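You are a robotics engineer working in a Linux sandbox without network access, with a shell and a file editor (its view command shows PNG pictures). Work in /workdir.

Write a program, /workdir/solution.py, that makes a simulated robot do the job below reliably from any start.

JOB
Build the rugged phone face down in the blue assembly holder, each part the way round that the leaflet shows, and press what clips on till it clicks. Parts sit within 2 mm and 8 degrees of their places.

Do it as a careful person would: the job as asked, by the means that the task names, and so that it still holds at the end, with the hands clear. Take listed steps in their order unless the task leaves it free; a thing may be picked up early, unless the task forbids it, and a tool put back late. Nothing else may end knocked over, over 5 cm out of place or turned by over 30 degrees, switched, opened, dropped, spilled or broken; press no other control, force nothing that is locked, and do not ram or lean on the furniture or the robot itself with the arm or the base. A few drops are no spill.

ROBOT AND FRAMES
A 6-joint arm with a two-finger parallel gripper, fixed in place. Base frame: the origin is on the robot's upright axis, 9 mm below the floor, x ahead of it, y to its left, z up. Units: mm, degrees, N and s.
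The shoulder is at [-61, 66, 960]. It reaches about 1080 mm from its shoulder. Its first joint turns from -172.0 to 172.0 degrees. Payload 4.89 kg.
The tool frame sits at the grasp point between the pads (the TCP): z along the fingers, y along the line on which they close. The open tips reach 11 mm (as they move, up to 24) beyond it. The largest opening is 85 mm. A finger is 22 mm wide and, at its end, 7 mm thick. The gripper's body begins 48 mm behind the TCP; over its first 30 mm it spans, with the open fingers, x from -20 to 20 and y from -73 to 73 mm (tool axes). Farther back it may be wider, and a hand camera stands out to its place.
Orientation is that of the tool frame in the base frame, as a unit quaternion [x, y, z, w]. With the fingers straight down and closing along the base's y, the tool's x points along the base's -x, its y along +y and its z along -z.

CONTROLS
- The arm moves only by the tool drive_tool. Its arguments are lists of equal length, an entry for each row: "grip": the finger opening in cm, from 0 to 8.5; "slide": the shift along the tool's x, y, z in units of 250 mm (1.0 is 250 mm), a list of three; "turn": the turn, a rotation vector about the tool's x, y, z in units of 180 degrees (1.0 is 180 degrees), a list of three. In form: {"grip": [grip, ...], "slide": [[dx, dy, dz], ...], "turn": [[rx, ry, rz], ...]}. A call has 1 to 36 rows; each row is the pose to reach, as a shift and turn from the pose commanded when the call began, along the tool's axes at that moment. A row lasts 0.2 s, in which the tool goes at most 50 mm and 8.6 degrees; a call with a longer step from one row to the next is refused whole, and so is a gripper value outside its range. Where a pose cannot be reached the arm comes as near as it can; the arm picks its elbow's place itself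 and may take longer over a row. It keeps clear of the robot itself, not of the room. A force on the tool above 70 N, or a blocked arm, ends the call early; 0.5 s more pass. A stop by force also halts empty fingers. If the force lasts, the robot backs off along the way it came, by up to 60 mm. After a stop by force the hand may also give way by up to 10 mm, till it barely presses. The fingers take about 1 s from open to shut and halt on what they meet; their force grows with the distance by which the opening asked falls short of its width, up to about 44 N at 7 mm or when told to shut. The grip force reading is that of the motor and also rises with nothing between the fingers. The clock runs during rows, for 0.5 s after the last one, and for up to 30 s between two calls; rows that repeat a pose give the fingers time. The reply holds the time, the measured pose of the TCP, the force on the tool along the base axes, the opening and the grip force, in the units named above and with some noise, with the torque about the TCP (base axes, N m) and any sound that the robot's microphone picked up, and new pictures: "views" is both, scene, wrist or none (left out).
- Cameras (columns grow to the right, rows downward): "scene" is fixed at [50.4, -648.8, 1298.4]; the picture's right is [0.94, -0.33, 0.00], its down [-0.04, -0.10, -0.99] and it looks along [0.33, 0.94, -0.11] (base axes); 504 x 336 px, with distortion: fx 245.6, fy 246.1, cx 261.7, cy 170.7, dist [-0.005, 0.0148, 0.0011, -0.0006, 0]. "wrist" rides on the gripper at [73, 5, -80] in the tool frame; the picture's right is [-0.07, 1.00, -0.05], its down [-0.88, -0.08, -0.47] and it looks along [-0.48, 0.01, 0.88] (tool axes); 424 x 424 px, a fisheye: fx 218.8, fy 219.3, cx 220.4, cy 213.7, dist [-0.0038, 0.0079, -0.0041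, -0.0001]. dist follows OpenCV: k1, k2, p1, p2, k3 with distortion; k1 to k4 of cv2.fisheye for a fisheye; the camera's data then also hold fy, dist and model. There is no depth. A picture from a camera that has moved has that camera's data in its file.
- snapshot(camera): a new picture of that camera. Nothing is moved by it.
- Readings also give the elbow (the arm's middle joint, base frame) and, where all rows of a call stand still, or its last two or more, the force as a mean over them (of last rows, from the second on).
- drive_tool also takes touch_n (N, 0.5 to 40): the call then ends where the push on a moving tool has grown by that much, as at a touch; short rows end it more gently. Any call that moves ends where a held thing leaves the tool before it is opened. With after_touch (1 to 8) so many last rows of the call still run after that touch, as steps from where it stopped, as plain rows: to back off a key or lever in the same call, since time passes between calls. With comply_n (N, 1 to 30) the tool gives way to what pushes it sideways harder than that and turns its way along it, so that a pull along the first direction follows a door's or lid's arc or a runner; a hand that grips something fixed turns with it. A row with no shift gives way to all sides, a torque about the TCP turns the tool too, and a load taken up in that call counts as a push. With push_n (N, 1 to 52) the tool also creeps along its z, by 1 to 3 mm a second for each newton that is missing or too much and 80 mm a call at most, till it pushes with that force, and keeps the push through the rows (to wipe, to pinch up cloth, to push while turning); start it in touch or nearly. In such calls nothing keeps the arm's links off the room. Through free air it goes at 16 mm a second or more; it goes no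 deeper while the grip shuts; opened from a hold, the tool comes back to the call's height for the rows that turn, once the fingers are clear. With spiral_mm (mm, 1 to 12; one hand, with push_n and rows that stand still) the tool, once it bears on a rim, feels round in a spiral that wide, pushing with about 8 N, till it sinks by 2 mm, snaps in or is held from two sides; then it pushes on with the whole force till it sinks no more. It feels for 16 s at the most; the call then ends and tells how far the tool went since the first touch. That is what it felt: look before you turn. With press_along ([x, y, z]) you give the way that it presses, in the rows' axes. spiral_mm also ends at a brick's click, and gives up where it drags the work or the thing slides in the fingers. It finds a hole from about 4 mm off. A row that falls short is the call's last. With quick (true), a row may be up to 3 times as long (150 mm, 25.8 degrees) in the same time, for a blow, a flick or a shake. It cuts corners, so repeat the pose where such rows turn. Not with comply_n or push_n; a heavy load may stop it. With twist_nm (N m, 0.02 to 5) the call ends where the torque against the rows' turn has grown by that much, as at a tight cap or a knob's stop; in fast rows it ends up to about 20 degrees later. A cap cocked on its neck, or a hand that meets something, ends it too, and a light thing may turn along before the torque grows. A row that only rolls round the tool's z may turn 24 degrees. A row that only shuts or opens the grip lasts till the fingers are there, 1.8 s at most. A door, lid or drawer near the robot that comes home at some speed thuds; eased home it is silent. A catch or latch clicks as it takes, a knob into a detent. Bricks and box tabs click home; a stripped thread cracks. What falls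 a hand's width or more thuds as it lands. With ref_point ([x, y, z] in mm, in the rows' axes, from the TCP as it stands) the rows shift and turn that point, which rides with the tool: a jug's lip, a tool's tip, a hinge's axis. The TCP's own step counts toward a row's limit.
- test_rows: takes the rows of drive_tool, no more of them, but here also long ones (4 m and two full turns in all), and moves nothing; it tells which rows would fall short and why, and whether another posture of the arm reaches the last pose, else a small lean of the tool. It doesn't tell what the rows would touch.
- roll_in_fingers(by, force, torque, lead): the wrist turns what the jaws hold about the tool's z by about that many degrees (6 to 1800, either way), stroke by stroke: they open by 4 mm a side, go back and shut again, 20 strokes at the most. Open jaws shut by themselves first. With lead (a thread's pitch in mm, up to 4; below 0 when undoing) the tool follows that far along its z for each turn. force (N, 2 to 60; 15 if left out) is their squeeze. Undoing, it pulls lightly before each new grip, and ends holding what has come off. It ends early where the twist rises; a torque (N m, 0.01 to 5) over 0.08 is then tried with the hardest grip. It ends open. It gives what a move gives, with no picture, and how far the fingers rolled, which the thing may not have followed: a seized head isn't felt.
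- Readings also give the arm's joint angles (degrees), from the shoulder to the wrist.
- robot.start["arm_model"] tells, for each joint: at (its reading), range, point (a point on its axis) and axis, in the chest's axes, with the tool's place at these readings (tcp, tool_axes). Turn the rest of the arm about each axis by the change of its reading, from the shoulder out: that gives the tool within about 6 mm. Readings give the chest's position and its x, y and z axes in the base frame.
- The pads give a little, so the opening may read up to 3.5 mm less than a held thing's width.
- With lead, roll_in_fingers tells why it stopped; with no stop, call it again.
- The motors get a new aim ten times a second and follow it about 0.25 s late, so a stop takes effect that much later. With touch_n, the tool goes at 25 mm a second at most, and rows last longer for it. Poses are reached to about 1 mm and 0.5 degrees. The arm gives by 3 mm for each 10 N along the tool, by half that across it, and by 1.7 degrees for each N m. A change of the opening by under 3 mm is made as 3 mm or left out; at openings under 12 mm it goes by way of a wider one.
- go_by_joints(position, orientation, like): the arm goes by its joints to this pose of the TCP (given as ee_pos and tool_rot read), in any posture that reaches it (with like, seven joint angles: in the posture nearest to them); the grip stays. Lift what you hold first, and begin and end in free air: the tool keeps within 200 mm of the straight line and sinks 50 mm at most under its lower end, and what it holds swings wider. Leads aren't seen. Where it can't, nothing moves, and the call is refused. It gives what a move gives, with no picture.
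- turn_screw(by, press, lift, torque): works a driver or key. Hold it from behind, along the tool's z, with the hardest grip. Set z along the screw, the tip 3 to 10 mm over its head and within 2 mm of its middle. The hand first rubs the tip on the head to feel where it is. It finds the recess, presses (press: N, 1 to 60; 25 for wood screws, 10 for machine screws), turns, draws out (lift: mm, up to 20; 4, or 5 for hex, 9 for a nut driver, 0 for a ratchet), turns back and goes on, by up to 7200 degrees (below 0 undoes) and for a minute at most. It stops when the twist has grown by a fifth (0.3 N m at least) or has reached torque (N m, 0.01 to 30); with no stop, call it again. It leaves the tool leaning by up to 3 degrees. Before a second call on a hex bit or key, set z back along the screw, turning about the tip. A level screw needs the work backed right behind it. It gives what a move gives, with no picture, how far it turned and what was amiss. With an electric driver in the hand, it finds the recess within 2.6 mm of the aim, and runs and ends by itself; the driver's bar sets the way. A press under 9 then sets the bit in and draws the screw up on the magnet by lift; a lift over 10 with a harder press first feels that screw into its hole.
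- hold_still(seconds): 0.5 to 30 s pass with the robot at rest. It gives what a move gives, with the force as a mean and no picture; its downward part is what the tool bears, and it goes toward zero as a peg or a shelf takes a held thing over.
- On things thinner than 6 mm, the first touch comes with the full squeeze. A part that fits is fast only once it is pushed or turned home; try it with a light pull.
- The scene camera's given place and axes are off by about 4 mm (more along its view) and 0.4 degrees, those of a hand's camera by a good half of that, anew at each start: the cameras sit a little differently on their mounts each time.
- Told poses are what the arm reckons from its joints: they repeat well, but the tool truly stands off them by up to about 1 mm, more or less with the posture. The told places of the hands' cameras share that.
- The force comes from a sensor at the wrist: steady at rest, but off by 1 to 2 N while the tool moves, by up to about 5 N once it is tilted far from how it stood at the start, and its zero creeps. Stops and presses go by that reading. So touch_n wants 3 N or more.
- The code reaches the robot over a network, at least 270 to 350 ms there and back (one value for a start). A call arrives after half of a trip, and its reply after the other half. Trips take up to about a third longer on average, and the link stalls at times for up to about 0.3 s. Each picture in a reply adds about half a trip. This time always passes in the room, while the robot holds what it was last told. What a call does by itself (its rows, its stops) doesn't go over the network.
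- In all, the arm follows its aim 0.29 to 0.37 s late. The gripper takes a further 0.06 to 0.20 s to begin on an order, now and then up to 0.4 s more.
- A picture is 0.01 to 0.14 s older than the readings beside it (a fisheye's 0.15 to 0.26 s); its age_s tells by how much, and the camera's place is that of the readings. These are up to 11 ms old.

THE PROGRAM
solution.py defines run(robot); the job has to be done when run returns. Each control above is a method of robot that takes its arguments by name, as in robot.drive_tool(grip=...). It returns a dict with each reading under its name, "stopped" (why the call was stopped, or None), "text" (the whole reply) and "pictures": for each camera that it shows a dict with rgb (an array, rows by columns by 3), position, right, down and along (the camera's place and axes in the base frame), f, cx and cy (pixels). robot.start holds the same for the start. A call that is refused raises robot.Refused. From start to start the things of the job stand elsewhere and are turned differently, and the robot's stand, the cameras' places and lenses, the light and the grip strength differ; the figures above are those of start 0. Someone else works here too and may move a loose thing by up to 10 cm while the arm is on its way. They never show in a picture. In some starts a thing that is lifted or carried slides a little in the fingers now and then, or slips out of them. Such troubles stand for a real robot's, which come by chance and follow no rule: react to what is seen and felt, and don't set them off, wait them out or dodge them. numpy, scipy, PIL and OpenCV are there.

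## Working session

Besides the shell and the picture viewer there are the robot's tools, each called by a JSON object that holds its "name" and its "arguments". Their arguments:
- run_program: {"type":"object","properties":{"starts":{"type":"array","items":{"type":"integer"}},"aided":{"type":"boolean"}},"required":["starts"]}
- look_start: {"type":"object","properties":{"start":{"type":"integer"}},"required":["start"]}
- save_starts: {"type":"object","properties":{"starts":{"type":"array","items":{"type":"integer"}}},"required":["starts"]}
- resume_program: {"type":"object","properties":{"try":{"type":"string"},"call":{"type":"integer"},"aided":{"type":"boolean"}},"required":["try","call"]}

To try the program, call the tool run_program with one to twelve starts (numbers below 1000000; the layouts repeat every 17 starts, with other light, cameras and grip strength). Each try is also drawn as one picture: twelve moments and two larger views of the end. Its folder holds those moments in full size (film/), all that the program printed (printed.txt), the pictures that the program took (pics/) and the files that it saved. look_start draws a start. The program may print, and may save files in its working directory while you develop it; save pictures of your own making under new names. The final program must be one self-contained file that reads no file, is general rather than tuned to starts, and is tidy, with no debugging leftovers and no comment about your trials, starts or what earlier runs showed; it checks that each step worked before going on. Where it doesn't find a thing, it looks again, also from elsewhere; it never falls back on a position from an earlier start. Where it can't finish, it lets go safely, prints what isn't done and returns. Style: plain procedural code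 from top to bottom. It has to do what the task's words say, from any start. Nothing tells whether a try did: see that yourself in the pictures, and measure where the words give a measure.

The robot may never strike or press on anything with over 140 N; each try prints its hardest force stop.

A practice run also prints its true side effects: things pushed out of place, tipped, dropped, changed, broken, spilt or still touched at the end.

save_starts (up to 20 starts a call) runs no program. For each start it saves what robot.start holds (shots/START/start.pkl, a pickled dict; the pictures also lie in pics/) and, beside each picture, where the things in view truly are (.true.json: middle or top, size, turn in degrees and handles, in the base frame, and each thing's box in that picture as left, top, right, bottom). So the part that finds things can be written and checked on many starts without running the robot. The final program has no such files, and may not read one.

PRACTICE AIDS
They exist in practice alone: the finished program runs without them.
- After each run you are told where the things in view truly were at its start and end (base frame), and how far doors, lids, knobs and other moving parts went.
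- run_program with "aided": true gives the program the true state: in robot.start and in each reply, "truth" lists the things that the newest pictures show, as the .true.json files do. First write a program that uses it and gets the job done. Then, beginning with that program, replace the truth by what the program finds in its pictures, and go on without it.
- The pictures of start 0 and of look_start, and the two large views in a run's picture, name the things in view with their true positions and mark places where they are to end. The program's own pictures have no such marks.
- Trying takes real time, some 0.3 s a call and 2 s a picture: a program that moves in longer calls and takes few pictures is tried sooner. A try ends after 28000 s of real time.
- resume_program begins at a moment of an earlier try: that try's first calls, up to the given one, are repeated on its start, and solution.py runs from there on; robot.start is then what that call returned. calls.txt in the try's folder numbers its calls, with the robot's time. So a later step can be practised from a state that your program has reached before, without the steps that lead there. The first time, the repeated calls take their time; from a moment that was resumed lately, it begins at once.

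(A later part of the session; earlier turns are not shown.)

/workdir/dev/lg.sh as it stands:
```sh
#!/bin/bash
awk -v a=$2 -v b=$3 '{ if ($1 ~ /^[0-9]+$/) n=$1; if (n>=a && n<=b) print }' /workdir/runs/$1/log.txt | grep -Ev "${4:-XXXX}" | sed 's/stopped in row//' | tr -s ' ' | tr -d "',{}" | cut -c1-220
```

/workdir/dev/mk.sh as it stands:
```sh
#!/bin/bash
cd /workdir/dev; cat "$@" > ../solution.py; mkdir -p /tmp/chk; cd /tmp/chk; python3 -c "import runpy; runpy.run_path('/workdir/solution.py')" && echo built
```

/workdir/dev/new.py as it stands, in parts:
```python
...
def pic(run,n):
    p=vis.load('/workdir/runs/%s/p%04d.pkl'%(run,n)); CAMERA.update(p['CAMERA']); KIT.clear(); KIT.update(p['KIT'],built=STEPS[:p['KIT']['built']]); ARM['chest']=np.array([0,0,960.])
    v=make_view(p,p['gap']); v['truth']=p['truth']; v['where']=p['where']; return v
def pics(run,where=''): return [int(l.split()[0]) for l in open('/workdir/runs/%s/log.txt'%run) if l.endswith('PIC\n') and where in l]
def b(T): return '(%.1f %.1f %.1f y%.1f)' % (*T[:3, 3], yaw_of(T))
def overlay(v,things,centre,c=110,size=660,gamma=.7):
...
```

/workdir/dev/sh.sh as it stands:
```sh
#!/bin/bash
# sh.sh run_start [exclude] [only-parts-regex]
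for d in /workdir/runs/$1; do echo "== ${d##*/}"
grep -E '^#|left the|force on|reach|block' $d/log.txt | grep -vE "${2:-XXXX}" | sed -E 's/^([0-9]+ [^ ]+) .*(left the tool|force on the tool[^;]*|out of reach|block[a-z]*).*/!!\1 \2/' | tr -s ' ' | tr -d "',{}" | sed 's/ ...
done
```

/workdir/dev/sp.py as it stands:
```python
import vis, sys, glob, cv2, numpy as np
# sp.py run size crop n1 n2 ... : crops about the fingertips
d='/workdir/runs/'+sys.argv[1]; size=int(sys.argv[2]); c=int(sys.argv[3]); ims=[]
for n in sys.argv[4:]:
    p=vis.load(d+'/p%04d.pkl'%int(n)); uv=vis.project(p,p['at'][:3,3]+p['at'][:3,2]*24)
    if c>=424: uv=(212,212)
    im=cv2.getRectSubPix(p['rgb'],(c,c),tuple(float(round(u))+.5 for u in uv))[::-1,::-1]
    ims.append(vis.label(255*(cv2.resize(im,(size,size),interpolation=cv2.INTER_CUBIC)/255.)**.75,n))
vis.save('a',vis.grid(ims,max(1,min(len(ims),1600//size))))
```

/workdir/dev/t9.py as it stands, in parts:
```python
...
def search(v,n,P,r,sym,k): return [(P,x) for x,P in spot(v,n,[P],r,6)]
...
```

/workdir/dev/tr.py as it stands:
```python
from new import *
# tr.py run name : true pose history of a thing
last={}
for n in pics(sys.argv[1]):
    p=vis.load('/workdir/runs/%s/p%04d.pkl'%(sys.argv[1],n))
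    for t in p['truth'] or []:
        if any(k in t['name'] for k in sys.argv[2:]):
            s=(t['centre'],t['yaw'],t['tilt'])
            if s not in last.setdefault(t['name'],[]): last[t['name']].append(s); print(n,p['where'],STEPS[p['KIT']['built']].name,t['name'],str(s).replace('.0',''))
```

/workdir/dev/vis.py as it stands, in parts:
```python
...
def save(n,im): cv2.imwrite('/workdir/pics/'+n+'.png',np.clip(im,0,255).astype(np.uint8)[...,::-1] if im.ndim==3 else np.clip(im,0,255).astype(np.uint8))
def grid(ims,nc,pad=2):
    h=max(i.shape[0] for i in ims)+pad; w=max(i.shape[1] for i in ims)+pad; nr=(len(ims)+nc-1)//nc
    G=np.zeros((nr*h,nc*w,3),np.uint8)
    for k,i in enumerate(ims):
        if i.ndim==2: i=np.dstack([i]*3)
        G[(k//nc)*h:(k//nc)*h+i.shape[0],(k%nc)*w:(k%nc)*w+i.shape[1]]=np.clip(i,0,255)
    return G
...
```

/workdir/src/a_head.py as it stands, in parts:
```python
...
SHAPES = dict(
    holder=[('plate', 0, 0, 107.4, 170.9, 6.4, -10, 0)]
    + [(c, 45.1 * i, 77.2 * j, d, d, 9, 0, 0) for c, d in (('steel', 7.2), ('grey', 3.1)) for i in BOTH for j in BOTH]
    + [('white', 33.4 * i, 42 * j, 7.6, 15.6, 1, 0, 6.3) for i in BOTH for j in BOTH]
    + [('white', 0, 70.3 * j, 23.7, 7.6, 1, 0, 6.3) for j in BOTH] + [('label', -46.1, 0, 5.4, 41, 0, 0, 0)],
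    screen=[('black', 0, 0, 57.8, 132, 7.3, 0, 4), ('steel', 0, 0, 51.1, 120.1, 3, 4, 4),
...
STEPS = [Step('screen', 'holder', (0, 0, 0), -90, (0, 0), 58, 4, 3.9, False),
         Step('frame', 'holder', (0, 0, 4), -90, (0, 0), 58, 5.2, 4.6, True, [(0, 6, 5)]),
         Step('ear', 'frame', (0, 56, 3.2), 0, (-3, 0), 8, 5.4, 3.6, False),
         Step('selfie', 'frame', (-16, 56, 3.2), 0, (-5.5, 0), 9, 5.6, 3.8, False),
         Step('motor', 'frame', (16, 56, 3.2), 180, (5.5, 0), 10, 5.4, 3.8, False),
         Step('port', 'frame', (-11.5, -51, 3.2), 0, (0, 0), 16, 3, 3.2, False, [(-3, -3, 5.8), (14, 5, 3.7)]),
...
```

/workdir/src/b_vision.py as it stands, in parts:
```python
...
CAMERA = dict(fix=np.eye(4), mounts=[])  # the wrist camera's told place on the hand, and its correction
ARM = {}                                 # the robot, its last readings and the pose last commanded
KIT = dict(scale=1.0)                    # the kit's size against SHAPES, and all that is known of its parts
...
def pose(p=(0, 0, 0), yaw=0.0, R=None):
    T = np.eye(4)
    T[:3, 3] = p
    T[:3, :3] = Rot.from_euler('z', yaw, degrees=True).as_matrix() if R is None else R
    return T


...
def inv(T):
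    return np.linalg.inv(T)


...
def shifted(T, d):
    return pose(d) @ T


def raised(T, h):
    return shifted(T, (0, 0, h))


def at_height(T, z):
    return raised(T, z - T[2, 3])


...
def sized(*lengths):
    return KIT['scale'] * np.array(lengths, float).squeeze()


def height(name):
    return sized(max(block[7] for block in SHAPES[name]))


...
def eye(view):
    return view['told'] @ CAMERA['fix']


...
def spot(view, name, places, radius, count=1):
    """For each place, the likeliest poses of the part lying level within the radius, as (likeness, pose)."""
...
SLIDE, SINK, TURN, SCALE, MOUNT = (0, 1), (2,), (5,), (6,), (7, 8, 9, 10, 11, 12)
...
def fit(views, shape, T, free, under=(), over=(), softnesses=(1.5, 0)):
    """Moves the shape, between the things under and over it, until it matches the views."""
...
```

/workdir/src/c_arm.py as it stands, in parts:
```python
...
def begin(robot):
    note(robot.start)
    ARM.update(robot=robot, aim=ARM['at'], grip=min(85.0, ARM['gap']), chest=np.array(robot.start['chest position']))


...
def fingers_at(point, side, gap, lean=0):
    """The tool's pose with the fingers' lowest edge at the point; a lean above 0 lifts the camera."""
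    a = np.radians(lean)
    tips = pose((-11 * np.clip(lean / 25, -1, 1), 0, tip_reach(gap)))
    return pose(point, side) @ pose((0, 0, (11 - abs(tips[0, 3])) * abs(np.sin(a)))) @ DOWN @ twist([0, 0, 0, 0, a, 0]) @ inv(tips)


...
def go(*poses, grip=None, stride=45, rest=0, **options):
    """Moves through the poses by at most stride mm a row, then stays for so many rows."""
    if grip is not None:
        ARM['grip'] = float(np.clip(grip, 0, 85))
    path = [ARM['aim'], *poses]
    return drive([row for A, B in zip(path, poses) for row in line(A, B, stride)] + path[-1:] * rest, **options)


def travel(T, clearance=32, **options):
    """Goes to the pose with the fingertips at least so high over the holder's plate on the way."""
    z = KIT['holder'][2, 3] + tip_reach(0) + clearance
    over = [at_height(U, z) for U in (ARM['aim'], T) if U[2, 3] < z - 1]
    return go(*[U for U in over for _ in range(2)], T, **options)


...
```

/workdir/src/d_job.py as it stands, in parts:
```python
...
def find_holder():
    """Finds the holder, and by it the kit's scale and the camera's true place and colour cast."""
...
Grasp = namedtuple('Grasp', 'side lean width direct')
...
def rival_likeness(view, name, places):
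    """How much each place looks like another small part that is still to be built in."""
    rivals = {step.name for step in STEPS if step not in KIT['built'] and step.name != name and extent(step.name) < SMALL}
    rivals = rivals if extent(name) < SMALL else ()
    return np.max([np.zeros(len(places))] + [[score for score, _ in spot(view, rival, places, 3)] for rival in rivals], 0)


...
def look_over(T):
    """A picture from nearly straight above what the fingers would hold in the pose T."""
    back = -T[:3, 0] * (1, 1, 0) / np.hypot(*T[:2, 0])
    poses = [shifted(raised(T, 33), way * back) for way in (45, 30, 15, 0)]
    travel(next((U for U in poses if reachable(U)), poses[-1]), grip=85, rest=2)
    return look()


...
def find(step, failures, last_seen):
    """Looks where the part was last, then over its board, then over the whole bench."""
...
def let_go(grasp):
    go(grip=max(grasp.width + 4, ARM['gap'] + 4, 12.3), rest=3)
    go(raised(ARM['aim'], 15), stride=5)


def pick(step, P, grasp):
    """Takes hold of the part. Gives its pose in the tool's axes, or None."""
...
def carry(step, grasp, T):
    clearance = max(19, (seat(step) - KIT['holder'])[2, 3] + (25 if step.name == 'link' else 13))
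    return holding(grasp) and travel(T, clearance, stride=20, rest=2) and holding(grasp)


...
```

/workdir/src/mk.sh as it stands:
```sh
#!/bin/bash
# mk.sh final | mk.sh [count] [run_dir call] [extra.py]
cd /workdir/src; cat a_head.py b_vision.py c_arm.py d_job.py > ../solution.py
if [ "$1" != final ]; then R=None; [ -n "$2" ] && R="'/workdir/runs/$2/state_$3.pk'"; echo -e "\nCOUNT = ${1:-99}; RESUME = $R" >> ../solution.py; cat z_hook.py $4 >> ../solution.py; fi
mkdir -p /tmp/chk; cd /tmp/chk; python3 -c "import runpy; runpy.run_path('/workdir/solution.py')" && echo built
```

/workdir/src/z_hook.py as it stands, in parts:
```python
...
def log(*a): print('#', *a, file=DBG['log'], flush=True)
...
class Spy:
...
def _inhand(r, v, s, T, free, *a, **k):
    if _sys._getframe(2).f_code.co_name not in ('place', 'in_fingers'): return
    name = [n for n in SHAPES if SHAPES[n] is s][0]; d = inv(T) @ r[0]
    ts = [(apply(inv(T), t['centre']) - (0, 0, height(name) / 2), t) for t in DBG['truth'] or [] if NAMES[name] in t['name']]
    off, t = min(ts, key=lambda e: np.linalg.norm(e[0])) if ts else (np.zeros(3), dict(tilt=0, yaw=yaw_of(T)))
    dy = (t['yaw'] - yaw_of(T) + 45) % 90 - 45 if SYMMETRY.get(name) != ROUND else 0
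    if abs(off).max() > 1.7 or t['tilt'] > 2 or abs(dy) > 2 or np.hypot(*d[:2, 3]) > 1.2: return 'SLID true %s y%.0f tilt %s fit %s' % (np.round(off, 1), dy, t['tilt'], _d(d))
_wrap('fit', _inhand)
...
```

```bash
cd /workdir/dev; sed -i "s/'SLID true %s y%.0f tilt %s fit %s'/'SLID true %s y%.0f tilt %s fit%s'/; s/    if abs(off).max() > 1.7/    if name == 'link': off += (0.8, 0, 3.3)\n    if abs(off).max() > 1.7/" ../src/z_hook.py; grep -h SLID ../runs/028*/log.txt | grep -vE '\-[234]\.[0-9 ]\] y' | cut -c12- | tr -s ' '; ./sh.sh 028_start5 | tail -1 | cut -c1-900;  ./sh.sh 028_start11 | tail -1 | cut -c1-700; ./sh.sh 028_start15 '^# fit'| tail -1 | cut -c1-900
```

```text
 [-0.5 -0.5 0. ] y0 tilt 0 fit (1.55 -0.12 -0.00 y0.0)
 [-0.5 -0.2 0.9] y0 tilt 3 fit (0.93 -4.28 0.00 y-0.0)
 [-0.2 -1.8 0. ] y-0 tilt 1 fit (-0.08 0.07 0.00 y-0.0)
 [-0.5 -0.6 -0.6] y0 tilt 1 fit (0.10 -5.07 -0.00 y-0.0)
 [-0.7 0.1 0.5] y0 tilt 0 fit (1.30 -0.19 -0.00 y-0.0)
 [-0.7 0.1 1.7] y0 tilt 1 fit (-0.67 0.13 0.00 y0.0)
 [-1.1 0.2 1. ] y0 tilt 4 fit (0.35 0.05 -0.00 y-0.0)
 [-0.6 0.6 1. ] y0 tilt 1 fit (-0.22 -2.03 0.00 y-0.0)
 [ 0.1 -1. -0.4] y0 tilt 4 fit (-0.66 0.07 -0.00 y-0.0)
 [-0.1 -0.5 -0.8] y0 tilt 2 fit (1.74 -0.71 0.00 y0.0)
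 [-0.1 -0.5 0.8] y-1 tilt 0 fit (-0.05 1.23 0.00 y0.3)
 [ 0.3 -1.3 -1.1] y0 tilt 0 fit (2.11 -1.15 -0.00 y0.0)
 [ 0.2 -0.6 0.3] y0 tilt 1 fit (1.21 -4.04 -0.00 y-0.0)
 [-0.2 1.3 -1.1] y0 tilt 85 fit (0.07 0.21 0.00 y0.0)
@212 cands (798.0 287.4 748.2 y21.2) (713.7 186.9 748.2 y21.2) (515.1 176.0 748.2 y95.3); spot -.10; @214 REJECT; spot .34; @216 REJECT; spot -.79; @218 REJECT; @224 cands (798.2 287.5 748.2 y31.8) (713.3 186.3 748.2 y21.2) (515.1 175.4 748.2 y95.3); spot -.12; @226 REJECT; spot .32; @228 REJECT; spot -.83; @230 REJECT; @252 cands (672.6 556.8 748.2 y105.9) (668.7 572.2 748.2 y105.9) (797.0 286.8 748.2 y63.5); spot .55; @254 REJECT; spot .51; @256 REJECT; spot -.15; @258 REJECT; END
@173 cands (600.3 112.5 742.9 y0.0) (658.8 264.4 742.9 y0.0); spot .99; fit1(-.13 .34 0 y0.0) q0.94; fit3(-.07 .05 .05 y0.0) q0.90; touch -.16; fit1(.09 -.04 0 y0.0) q0.94; fit1(-.21 2.88 0 y0.0) q0.35; @181 REJECT; spot .74; fit1(-.41 1.29 0 y0.0) q0.28; @183 REJECT; @189 cands (658.9 264.8 742.9 y0.0); spot .73; fit1(-.58 1.65 0 y0.0) q0.30; @191 REJECT; @213 cands (658.2 264.9 742.9 y0.0) (717.8 563.1 742.9 y0.0) (770.9 656.1 742.9 y0.0); spot .75; fit1(-.02 1.44 0 y0.0) q0.29; @215 REJECT; spot -.90; @217 REJECT; spot .33; fit1(-.19 -.87 0 y0.0) q0.35; @219 REJECT; END
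@293 cands (702.9 145.2 760.7 y12.9) (701.1 159.8 760.7 y77.1); spot .54; touch -7.64; @301 plan (703.7 145.1 759.0 y-82.5) s-90 l0 w12.2 True; PICKFAIL; @309 cands (700.7 159.7 760.7 y12.9) (702.5 144.9 760.7 y12.9); spot .55; touch -10.26; @317 plan (701.6 159.9 760.1 y-84.9) s-90 l0 w12.2 True; PICKFAIL; @325 cands (702.6 145.3 760.7 y38.6) (700.8 160.0 760.7 y12.9); spot .02; @327 REJECT; spot -.90; @329 REJECT; @335 cands (702.8 145.4 760.7 y12.9) (701.4 159.7 760.7 y12.9); spot -.90; @337 REJECT; spot -.90; @339 REJECT; @361 cands (703.3 144.8 760.7 y12.9) (701.2 159.7 760.7 y77.1) (567.6 498.0 760.7 y0.0); spot -.90; @363 REJECT; spot -.78; @365 REJECT; spot .21; @367 REJECT; END
```

```bash
cd /workdir/dev; cat >> new.py <<'E'
NAMES = dict(screen='screen', frame='mid frame', ear='ear sp', selfie='selfie', motor='coin', port='port board', ringer='ringer', logic='logic', large='large cam', wide='wide cam', reader='reader', shield='shield', battery='phone battery', link='link', shell='back shell', guard='guard', bumper='bumper')
def true(v,name): return [pose(np.array(t['centre'])-(0,0,height(name)/2),t['yaw']) for t in v['truth'] or [] if NAMES[name] in t['name']]
E
cat > t19.py <<'E'
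from new import *
ims=[]
for run,name,ns in (('028_start5','ringer',None),('028_start15','large',None),('028_start0','large',None),('028_start11','motor',(175,181))):
    ns=ns or [n for n in pics(run,' look_down') if n>60][:3]
    for n in ns:
        v=pic(run,n); P=true(v,name)
        if not P: continue
        P=P[0]; s,Q=spot(v,name,[P],6)[0]; r=rival_likeness(v,name,[Q])[0]; top=spot(v,name,[at_height(eye(v),P[2,3])],165,8)
        print(run,n,'own %.2f rival %.2f'%(s,r),np.array([x for x,_ in top]),CAMERA['cast'])
        ims.append(overlay(v,[],raised(P,4)[:3,3],50 if name!='motor' else 70,250,.8))
vis.save('a',vis.grid(ims,6))
E
python3 t19.py
```

```text
028_start5 99 own -1.00 rival 0.00 [0.7  0.68 0.59 0.5  0.49 0.45 0.42 0.41] [1.07 1.01 0.92]
028_start5 101 own 0.30 rival 0.00 [0.55 0.54 0.54 0.44 0.44 0.36 0.35 0.31] [1.07 1.01 0.92]
028_start5 103 own 0.38 rival 0.06 [0.59 0.48 0.45 0.43 0.4  0.39 0.38 0.32] [1.07 1.01 0.92]
028_start15 89 own 0.37 rival 0.62 [0.51 0.46 0.38 0.38 0.31 0.29 0.26 0.24] [1.09 1.01 0.89]
028_start15 91 own -1.00 rival 0.00 [0.62 0.62 0.46 0.42 0.42 0.31 0.3  0.24] [1.09 1.01 0.89]
028_start15 93 own -1.00 rival 0.00 [0.46 0.43 0.39 0.36 0.31 0.31 0.28 0.26] [1.09 1.01 0.89]
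028_start0 88 own 0.80 rival 0.72 [0.8  0.65 0.62 0.56 0.54 0.38 0.24 0.23] [0.94 1.01 1.05]
028_start0 90 own -0.28 rival 0.18 [0.67 0.55 0.51 0.51 0.49 0.4  0.22 0.15] [0.94 1.01 1.05]
028_start0 92 own -1.00 rival 0.00 [ 0.62  0.6   0.47  0.44  0.42  0.38  0.13 -0.09] [0.94 1.01 1.05]
028_start11 175 own 0.99 rival 0.55 [ 0.99  0.39 -0.22 -0.38 -0.9  -0.9  -0.9  -0.9 ] [0.99 1.   1.02]
028_start11 181 own -0.90 rival 0.13 [ 0.1 -0.9 -0.9 -0.9 -0.9 -0.9 -0.9 -0.9] [0.99 1.   1.02]
```

View /workdir/pics/a.png

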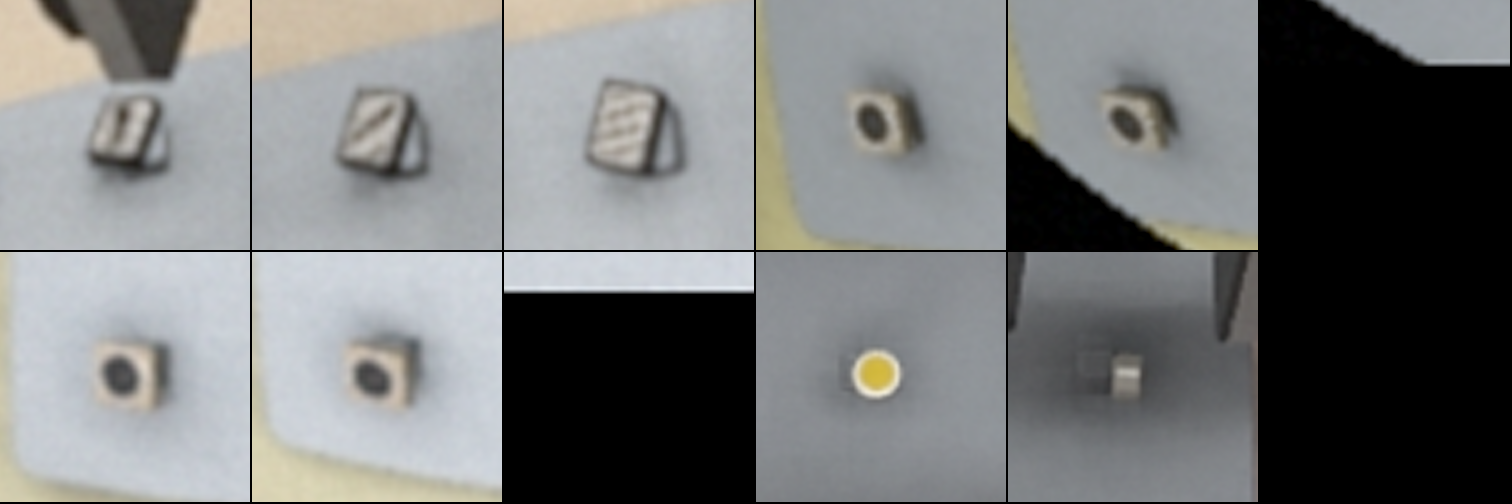

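```bash
cd /workdir/dev; ./sh.sh 028_start0 'cands' | tail -1 | cut -c1-520; ./lg.sh 028_start0 529 548 'settle|^#' | cut -c1-125;  python3 tr.py 028_start0 link | tail -3; ./lg.sh 028_start11 72 76 '^#'| cut -c1-150; python3 tr.py 028_start8 ringer | cut -c1-100| tail -7; python3 - <<'E'
import re,glob
for f in sorted(glob.glob('/workdir/runs/02[78]*/log.txt')):
    t=open(f).read(); m=re.search(r'holder \(\S+ \S+ (\S+) \S+ s(\S+)',t); z,s=map(float,m.groups())
    L=[]
    for x in re.findall(r'plan \(\S+ \S+ (\S+) ',t):
        d=round(float(x)-z,1)
        if d not in L and 0<d<6: L.append(d)
    print(s,L,end='; ')
E
python3 sp.py 028_start0 500 200 $(python3 -c "
from new import *
print(pics('028_start0','place')[-1],[n for n in pics('028_start0') if n>560][0])")
```

```text
spot .81; fit1(.04 .82 0 y0.5) q0.91; fit1(-3.03 -.61 0 y0.4) q0.40; fit3(0 -.09 -1.51 y0.0) q0.89; fit1(.02 .06 0 y-.0) q0.92; fit1(-.15 -.21 0 y-.0) q0.88; fit2(-.07 -.06 0 y-.0) q0.90; @521 plan (711.4 550.3 761.5 y-89.5) s-90 l0 w12.0 True; picked gap 11.9; fit1(-.03 -.12 0 y0.2) q0.87; SLID true [-.6 -.1 -4.1] y-0 tilt 0 fit (-.03 -.12 0 y0.2); fit1(.01 .01 0 y0.1) q0.32; fit1(.16 -.19 0 y-.1) q0.83; fit1(.38 -.13 0 y-.9) q0.85; @536 placed; touch .74; RUB 1.2; RUB 2.2; NOCLICK; spot .26; @572 REJECT; spot .50
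533 place 1247.6 touch_n: 3 [692.2 379.7 796.6] F [0.4 -0.3 1.0] gap 6.0 11.9 28.2 9: TOUCH
534 place 1249.7 push_n: 1.5 [692.2 379.7 796.5] F [-0.08 -0.37 1.77] gap 6.0 11.9 27.6 
535 place/let_go 1251.6 [692.1 380.0 796.4] F [-0.15 0.5 2.55] gap 16.0 16.0 0.1 
536 place/let_go 1253.2 [692.4 379.7 811.0] F [0.3 -0.4 -0.7] gap 16.0 16.0 0.0 
537 seated/clicks_home 1255.3 [689.4 379.7 808.0] F [0.34 -0.41 -0.72] gap 0.0 0.0 33.7 
538 seated/clicks_home/touch 1256.6 [689.1 379.8 802.4] F [0.2 -0.1 0.2] gap 0.0 0.0 33.1 
539 seated/clicks_home/touch 1259.1 touch_n: 3 [689.3 379.7 797.4] F [0.5 -0.2 0.9] gap 0.0 0.0 34.5 8: TOUCH
540 seated/clicks_home 1262.2 push_n: 8 [689.5 379.6 796.9] F [-1.13 0.17 7.51] gap 0.0 0.0 33.8 
541 seated/clicks_home 1265.2 push_n: 13 [689.6 379.7 797.1] F [-1.37 -0.5 12.47] gap 0.0 0.0 33.9 
542 seated/clicks_home 1268.3 push_n: 19 [689.8 379.8 796.8] F [-1.91 -0.65 18.24] gap 0.0 0.0 33.3 
543 seated/clicks_home 1271.4 push_n: 26 [689.9 379.9 797.1] F [-4.24 -1.92 25.58] gap 0.0 0.0 33.4 
544 seated/clicks_home 1274.5 push_n: 34 [689.9 379.9 797.1] F [-5.65 -2.37 33.01] gap 0.0 0.0 33.6 
545 seated/clicks_home 1277.6 push_n: 43 [689.9 380.0 797.0] F [-8.31 -3.38 41.96] gap 0.0 0.0 33.9 
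546 seated/clicks_home 1280.7 push_n: 52 [690.0 380.1 796.9] F [-11.24 -4.43 51.21] gap 0.0 0.0 34.3 
547 seated/clicks_home 1283.3 push_n: 3 [689.9 379.7 797.3] F [-1.53 -0.66 12.02] gap 0.0 0.0 34.2 
548 seated/clicks_home/rub 1289.0 push_n: 4 [690.1 379.8 797.3] F [-0.49 -0.14 4.13] gap 0.0 0.0 33.6 
2 find_holder/look_down screen orange link strip ([711, 551, 764], -89, 0)
527 place link orange link strip ([661, 380, 775], -86, 0)
568 look_down link orange link strip ([660, 385, 771], -95, 1)
72 pick 165.0 touch_n: 4 [622.0 643.7 762.5] F [0.2 0.4 0.1] gap 61.8 62.1 0.0 
73 pick/settle 166.8 [621.9 643.8 763.0] F [-0.7 0.1 0.2] gap 61.8 62.1 0.1 
74 pick 169.1 [621.8 643.8 763.1] F [-0.44 0.23 -0.07] gap 48.8 54.7 41.3 
75 pick 170.6 [621.7 643.8 775.5] F [-0.2 -0.5 -0.7] gap 48.8 48.8 0.1 2: the held thing left the tool; the commanded pose is now the measured one
76 pick/let_go 172.5 [621.7 643.9 775.3] F [-0.09 -0.15 -0.98] gap 58.8 59.2 0.0 
2 find_holder/look_down screen ringer speaker ([666, -75, 750], 70, 0)
242 look_down ringer ringer speaker ([681, 15, 755], 16, 0)
0.926 [2.7, 4.4, 4.3, 4.0, 3.9]; 0.97 [2.8, 3.7, 3.5]; 0.96 [3.1]; 0.967 [3.2, 3.6, 3.5]; 0.997 [2.9, 2.8, 1.5, 1.4]; 0.984 [2.9, 4.0, 3.6]; 0.945 [2.8, 2.5, 3.2]; 0.984 [3.0, 2.6]; 0.942 [2.6, 3.6, 3.2, 3.4]; 0.94 [2.7, 3.0, 1.6]; 0.955 [2.8, 2.9, 3.0, 2.6]; 0.991 [2.7, 3.7, 3.5]; 0.942 [2.5, 3.2, 2.7]; 0.942 [2.8, 3.2]; 0.992 [2.8, 2.3]; 0.934 [2.8, 3.0, 2.7, 2.6]; 
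```

View /workdir/pics/a.png

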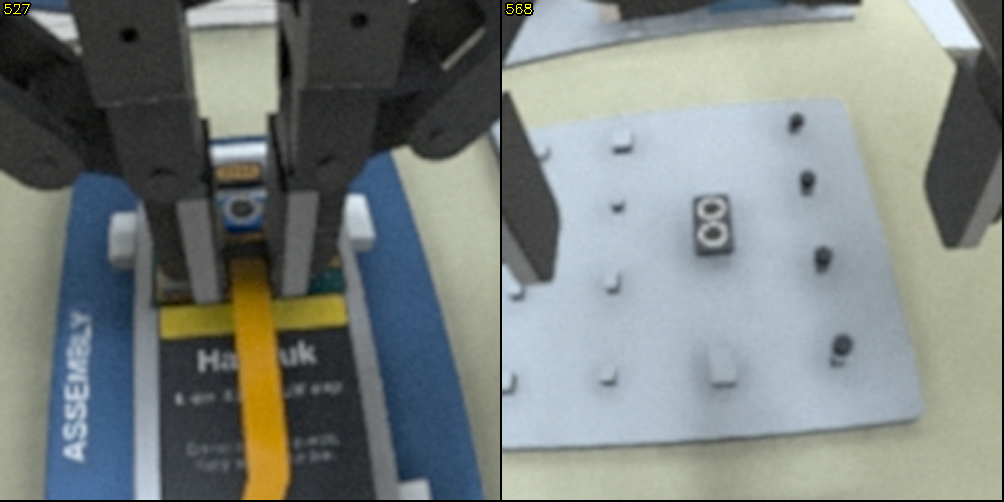

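```bash
cd /workdir/dev; ./sh.sh 028_start8 | tail -1 | cut -c330-1500; python3 - <<'E'
from new import *
ims=[]
for n in (242,244,*[k for k in pics('028_start8','inspect') if 284<k<293]):
    v=pic('028_start8',n); P=pose((681,15,752),16); ims.append(overlay(v,[],P[:3,3],90,300,.8)); s,Q=spot(v,'ringer',[P],6)[0]; F,q=fit([v],SHAPES['ringer'],P,SLIDE+TURN); print(n,s,b(Q),b(F),q)
vis.save('a',vis.grid(ims,5))
E
```

```text
carry/travel left the tool; @240 LOST; @244 cands (680.4 14.9 748.0 y10.6) (686.0 32.6 748.0 y95.3) (883.1 -31.5 748.0 y169.4); spot .51; fit1(.13 .18 0 y2.4) q0.50; @246 REJECT; spot .10; @248 REJECT; spot -.90; @250 REJECT; @256 cands (680.3 15.2 748.0 y10.6) (682.1 30.1 748.0 y10.6) (668.5 -188.9 748.0 y0.0); spot .48; fit1(.22 .03 0 y2.0) q0.43; @258 REJECT; spot .37; fit1(-.64 -.23 0 y0.3) q0.22; @260 REJECT; spot -.13; @262 REJECT; @284 cands (712.5 347.5 748.0 y84.7) (680.1 16.1 748.0 y10.6) (713.1 362.3 748.0 y84.7); spot .69; fit1(-.22 .27 0 y0.2) q0.66; fit3(.00 -.32 3.34 y0.0) q0.64; touch -.16; fit1(-.01 -.09 0 y-.3) q0.71; fit1(.14 -.74 0 y-.0) q0.68; fit2(.09 -.30 0 y0.1) q0.68; @292 plan (713.0 347.0 751.1 y0.0) s180 l0 w15.9 True; PICKFAIL; @300 cands (712.6 347.3 748.0 y0.0) (713.5 365.0 748.0 y95.3) (713.5 202.5 748.0 y84.7); spot .57; @302 REJECT; spot .64; fit1(.12 .32 0 y-1.2) q0.62; fit3(.42 -1.83 7.48 y-.0) q0.55; touch -4.10; fit1(-.22 .99 0 y0.1) q0.63; fit1(-.05 -.17 0 y-.0) q0.51; fit2(-.04 -.05 0 y0.5) q0.57; @310 plan (713.2 366.9 751.3 y-.6) s180 l0 w15.9 True; PICKFAIL; @318 cands (713.0 347.3 748.0 y0.0) (713.0 363.1 748.
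242 0.7886190366492959 (681.0 15.0 752.0 y10.0) (681.1 15.2 752.0 y16.3) 0.6757029963686239
244 0.49672035021570893 (681.0 15.9 752.0 y20.0) (681.1 15.9 752.0 y16.7) 0.6568347717341432
286 -1.0 (675.5 9.5 752.0 y0.0) (681.0 15.0 752.0 y16.0) 0.0
292 -1.0 (675.5 9.5 752.0 y0.0) (681.0 15.0 752.0 y16.0) 0.0
```

View /workdir/pics/a.png

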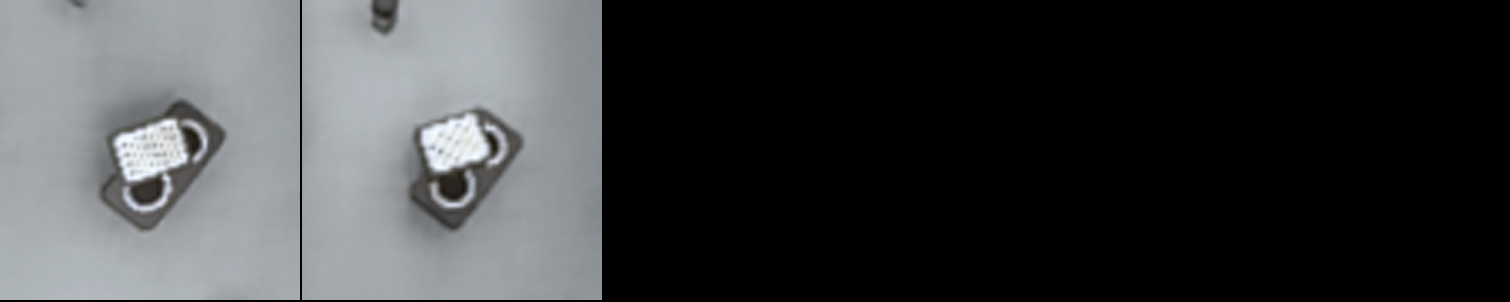

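```bash
cd /workdir/dev; cat > x1.py <<'E'
def run(robot):
    begin(Spy(robot)); find_holder()
    H = KIT['holder']
    for step, y in ((STEPS[7], -88), (STEPS[5], -88)):
        P, g = find(step, 0, None); held = pick(step, P, g)
        Q = pose(H[:3, 3] + (40 if step.name == 'port' else -50, y, -sized(10)), -90 - step.side - 90)
        carry(step, g, raised(Q @ inv(held), 8)); go(raised(Q @ inv(held), -2), stride=1, touch_n=3); log('ground', (ARM['at'] - Q @ inv(held))[2, 3]); let_go(g)
        w, l = SHAPES[step.name][0][3:5]
        for side, lean, push in ((0, 0, 2), (0, 0, 15), (0, 0, 35), (90, 0, 2), (90, 0, 15), (90, 0, 35), (90, 25, 3), (90, 45, 3), (90, 45, 15), (0, -20, 3), (0, -20, 15)):
            side += step.side
            v = look_over(Q @ fingers_at((0, 0, 0), step.side, 20)); Q = spot(v, step.name, [Q], 15)[0][1]; Q, q = fit([v], SHAPES[step.name], Q, SLIDE + TURN)
            width = sized(w if side % 180 else l)
            T = Q @ fingers_at((0, 0, 0), side, width, lean)
            travel(raised(T, 6), grip=width + 5, rest=3)
            go(raised(T, -4), stride=1, touch_n=3); go(rest=8, push_n=push); z = (ARM['at'] - T)[2, 3]
            go(grip=width - 7, rest=6, push_n=push); g1 = ARM['gap']; z1 = (ARM['at'] - T)[2, 3]
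            go(raised(T, 6), stride=2); g2 = ARM['gap']
            if g2 > width - 4: A = ARM['aim']; go(shifted(A, (20, 0, 0)), A, shifted(A, (20, 0, 0)), A, stride=20, rest=15)
            log('EXP', step.name, side, lean, push, 'q%.2f w%.1f z%.1f %.1f gaps' % (q, width, z, z1), g1, g2, ARM['gap'])
            go(raised(T, 1), stride=2); let_go(Grasp(0, 0, width, 0))
E
cd ../src; ./mk.sh 99 "" "" ../dev/x1.py
```

```text
built
```

{"name": "run_program", "arguments": {"starts": [14], "aided": true}}

```text
start 14: the program crashed; ended at 60 s after 36 calls; force stops 0; side effects: none; picture: runs/029_start14/film.png
truly, at the start (base frame, mm): touch screen module middle [524.0, 653.0, 755.0], turned -90.0 degrees; logic board middle [652.0, 656.0, 755.0], turned -87.0 degrees; ringer speaker middle [590.0, 103.0, 757.0], turned 93.0 degrees; green port board middle [541.0, 239.0, 757.0], turned 64.0 degrees; rugged phone battery middle [651.0, 573.0, 756.0], turned -90.0 degrees; metal mid frame middle [524.0, 572.0, 756.0], turned -90.0 degrees; large camera middle [637.0, 99.0, 757.0], turned 67.0 degrees; copper shield can middle [640.0, 147.0, 757.0], turned -91.0 degrees; white card reader middle [587.0, 196.0, 757.0], turned -114.0 degrees; orange link strip middle [652.0, 494.0, 756.0], turned -90.0 degrees; orange back shell middle [525.0, 492.0, 758.0], turned -90.0 degrees; black lens guard middle [535.0, 172.0, 757.0], turned -91.0 degrees; module board middle [562.0, 172.0, 748.0], turned -91.0 degrees; square microscope column middle [570.0, -43.0, 766.0], turned -85.0 degrees; stand parts board middle [628.0, -111.0, 748.0], turned -85.0 degrees; leaflet middle [870.0, 482.0, 876.0], turned -82.0 degrees
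truly, at the end (base frame, mm): touch screen module middle [524.0, 653.0, 755.0], turned -90.0 degrees; logic board middle [652.0, 656.0, 755.0], turned -87.0 degrees; green port board middle [541.0, 239.0, 757.0], turned 64.0 degrees; rugged phone battery middle [651.0, 573.0, 756.0], turned -90.0 degrees; metal mid frame middle [524.0, 572.0, 756.0], turned -90.0 degrees; orange link strip middle [652.0, 494.0, 756.0], turned -90.0 degrees; orange back shell middle [525.0, 492.0, 758.0], turned -90.0 degrees; black lens guard middle [535.0, 172.0, 757.0], turned -91.0 degrees; phone parts board middle [575.0, 572.0, 750.0], turned -90.0 degrees; leaflet middle [870.0, 482.0, 876.0], turned -82.0 degrees
Traceback (most recent call last):
  File "solution.py", line 1077, in run
    P, g = find(step, 0, None); held = pick(step, P, g)
           ~~~~^^^^^^^^^^^^^^^
  File "solution.py", line 824, in find
    plan = inspect(step, P, views, failures)
  File "solution.py", line 1032, in _w
    r = f(*a, **k); t = say(r, *a, **k)
  File "solution.py", line 787, in inspect
    plan = plan_grasp(step, P, failures)
  File "solution.py", line 722, in plan_grasp
    direct = cost < 20 and upright and reachable(raised(seat(step) @ G, 30))
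                                                        ~~~~^^^^^^
  File "solution.py", line 657, in seat
    return KIT[step.on] @ pose(sized(*step.at))
           ~~~^^^^^^^^^
KeyError: 'frame'
```

```bash
cd /workdir; grep -E "EXP|ground" runs/029_start14/log.txt
```

```text
(no output)
```

```bash
cd /workdir; ls; ls src dev; wc src/*; cat src/mk.sh
```

```text
dev
pics
runs
shots
solution.py
src
start0
dev:
an.sh
arm.py
base.py
br.sh
bundle.py
collect1.py
ed.py
eng.py
exp1.py
exp2.py
exp3.py
exp4.py
hook.py
leaf.py
lg.sh
mk.sh
models.py
models0.py
new.py
o.txt
off.py
sh.sh
shapes.txt
showfit.py
shp.py
sp.py
state0.pk
state1.pk
state10.pk
state13.pk
state14.pk
state16.pk
state18.pk
state2.pk
state31.pk
state5.pk
state7.pk
state8.pk
t1.py
t10.py
t11.py
t12.py
t13.py
t14.py
t15.py
t16.py
t17.py
t18.py
t19.py
t2.py
t3.py
t4.py
t5.py
t6.py
t7.py
t8.py
t9.py
tr.py
vis.py
x1.py

src:
a_head.py
b_vision.py
c_arm.py
d_job.py
mk.sh
z_hook.py
   97  1251  7237 src/a_head.py
  382  2480 18250 src/b_vision.py
  126   752  5684 src/c_arm.py
  391  2402 17230 src/d_job.py
    5    62   444 src/mk.sh
   74   689  5338 src/z_hook.py
 1075  7636 54183 total
#!/bin/bash
# mk.sh final | mk.sh [count] [run_dir call] [extra.py]
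cd /workdir/src; cat a_head.py b_vision.py c_arm.py d_job.py > ../solution.py
if [ "$1" != final ]; then R=None; [ -n "$2" ] && R="'/workdir/runs/$2/state_$3.pk'"; echo -e "\nCOUNT = ${1:-99}; RESUME = $R" >> ../solution.py; cat z_hook.py $4 >> ../solution.py; fi
mkdir -p /tmp/chk; cd /tmp/chk; python3 -c "import runpy; runpy.run_path('/workdir/solution.py')" && echo built
```

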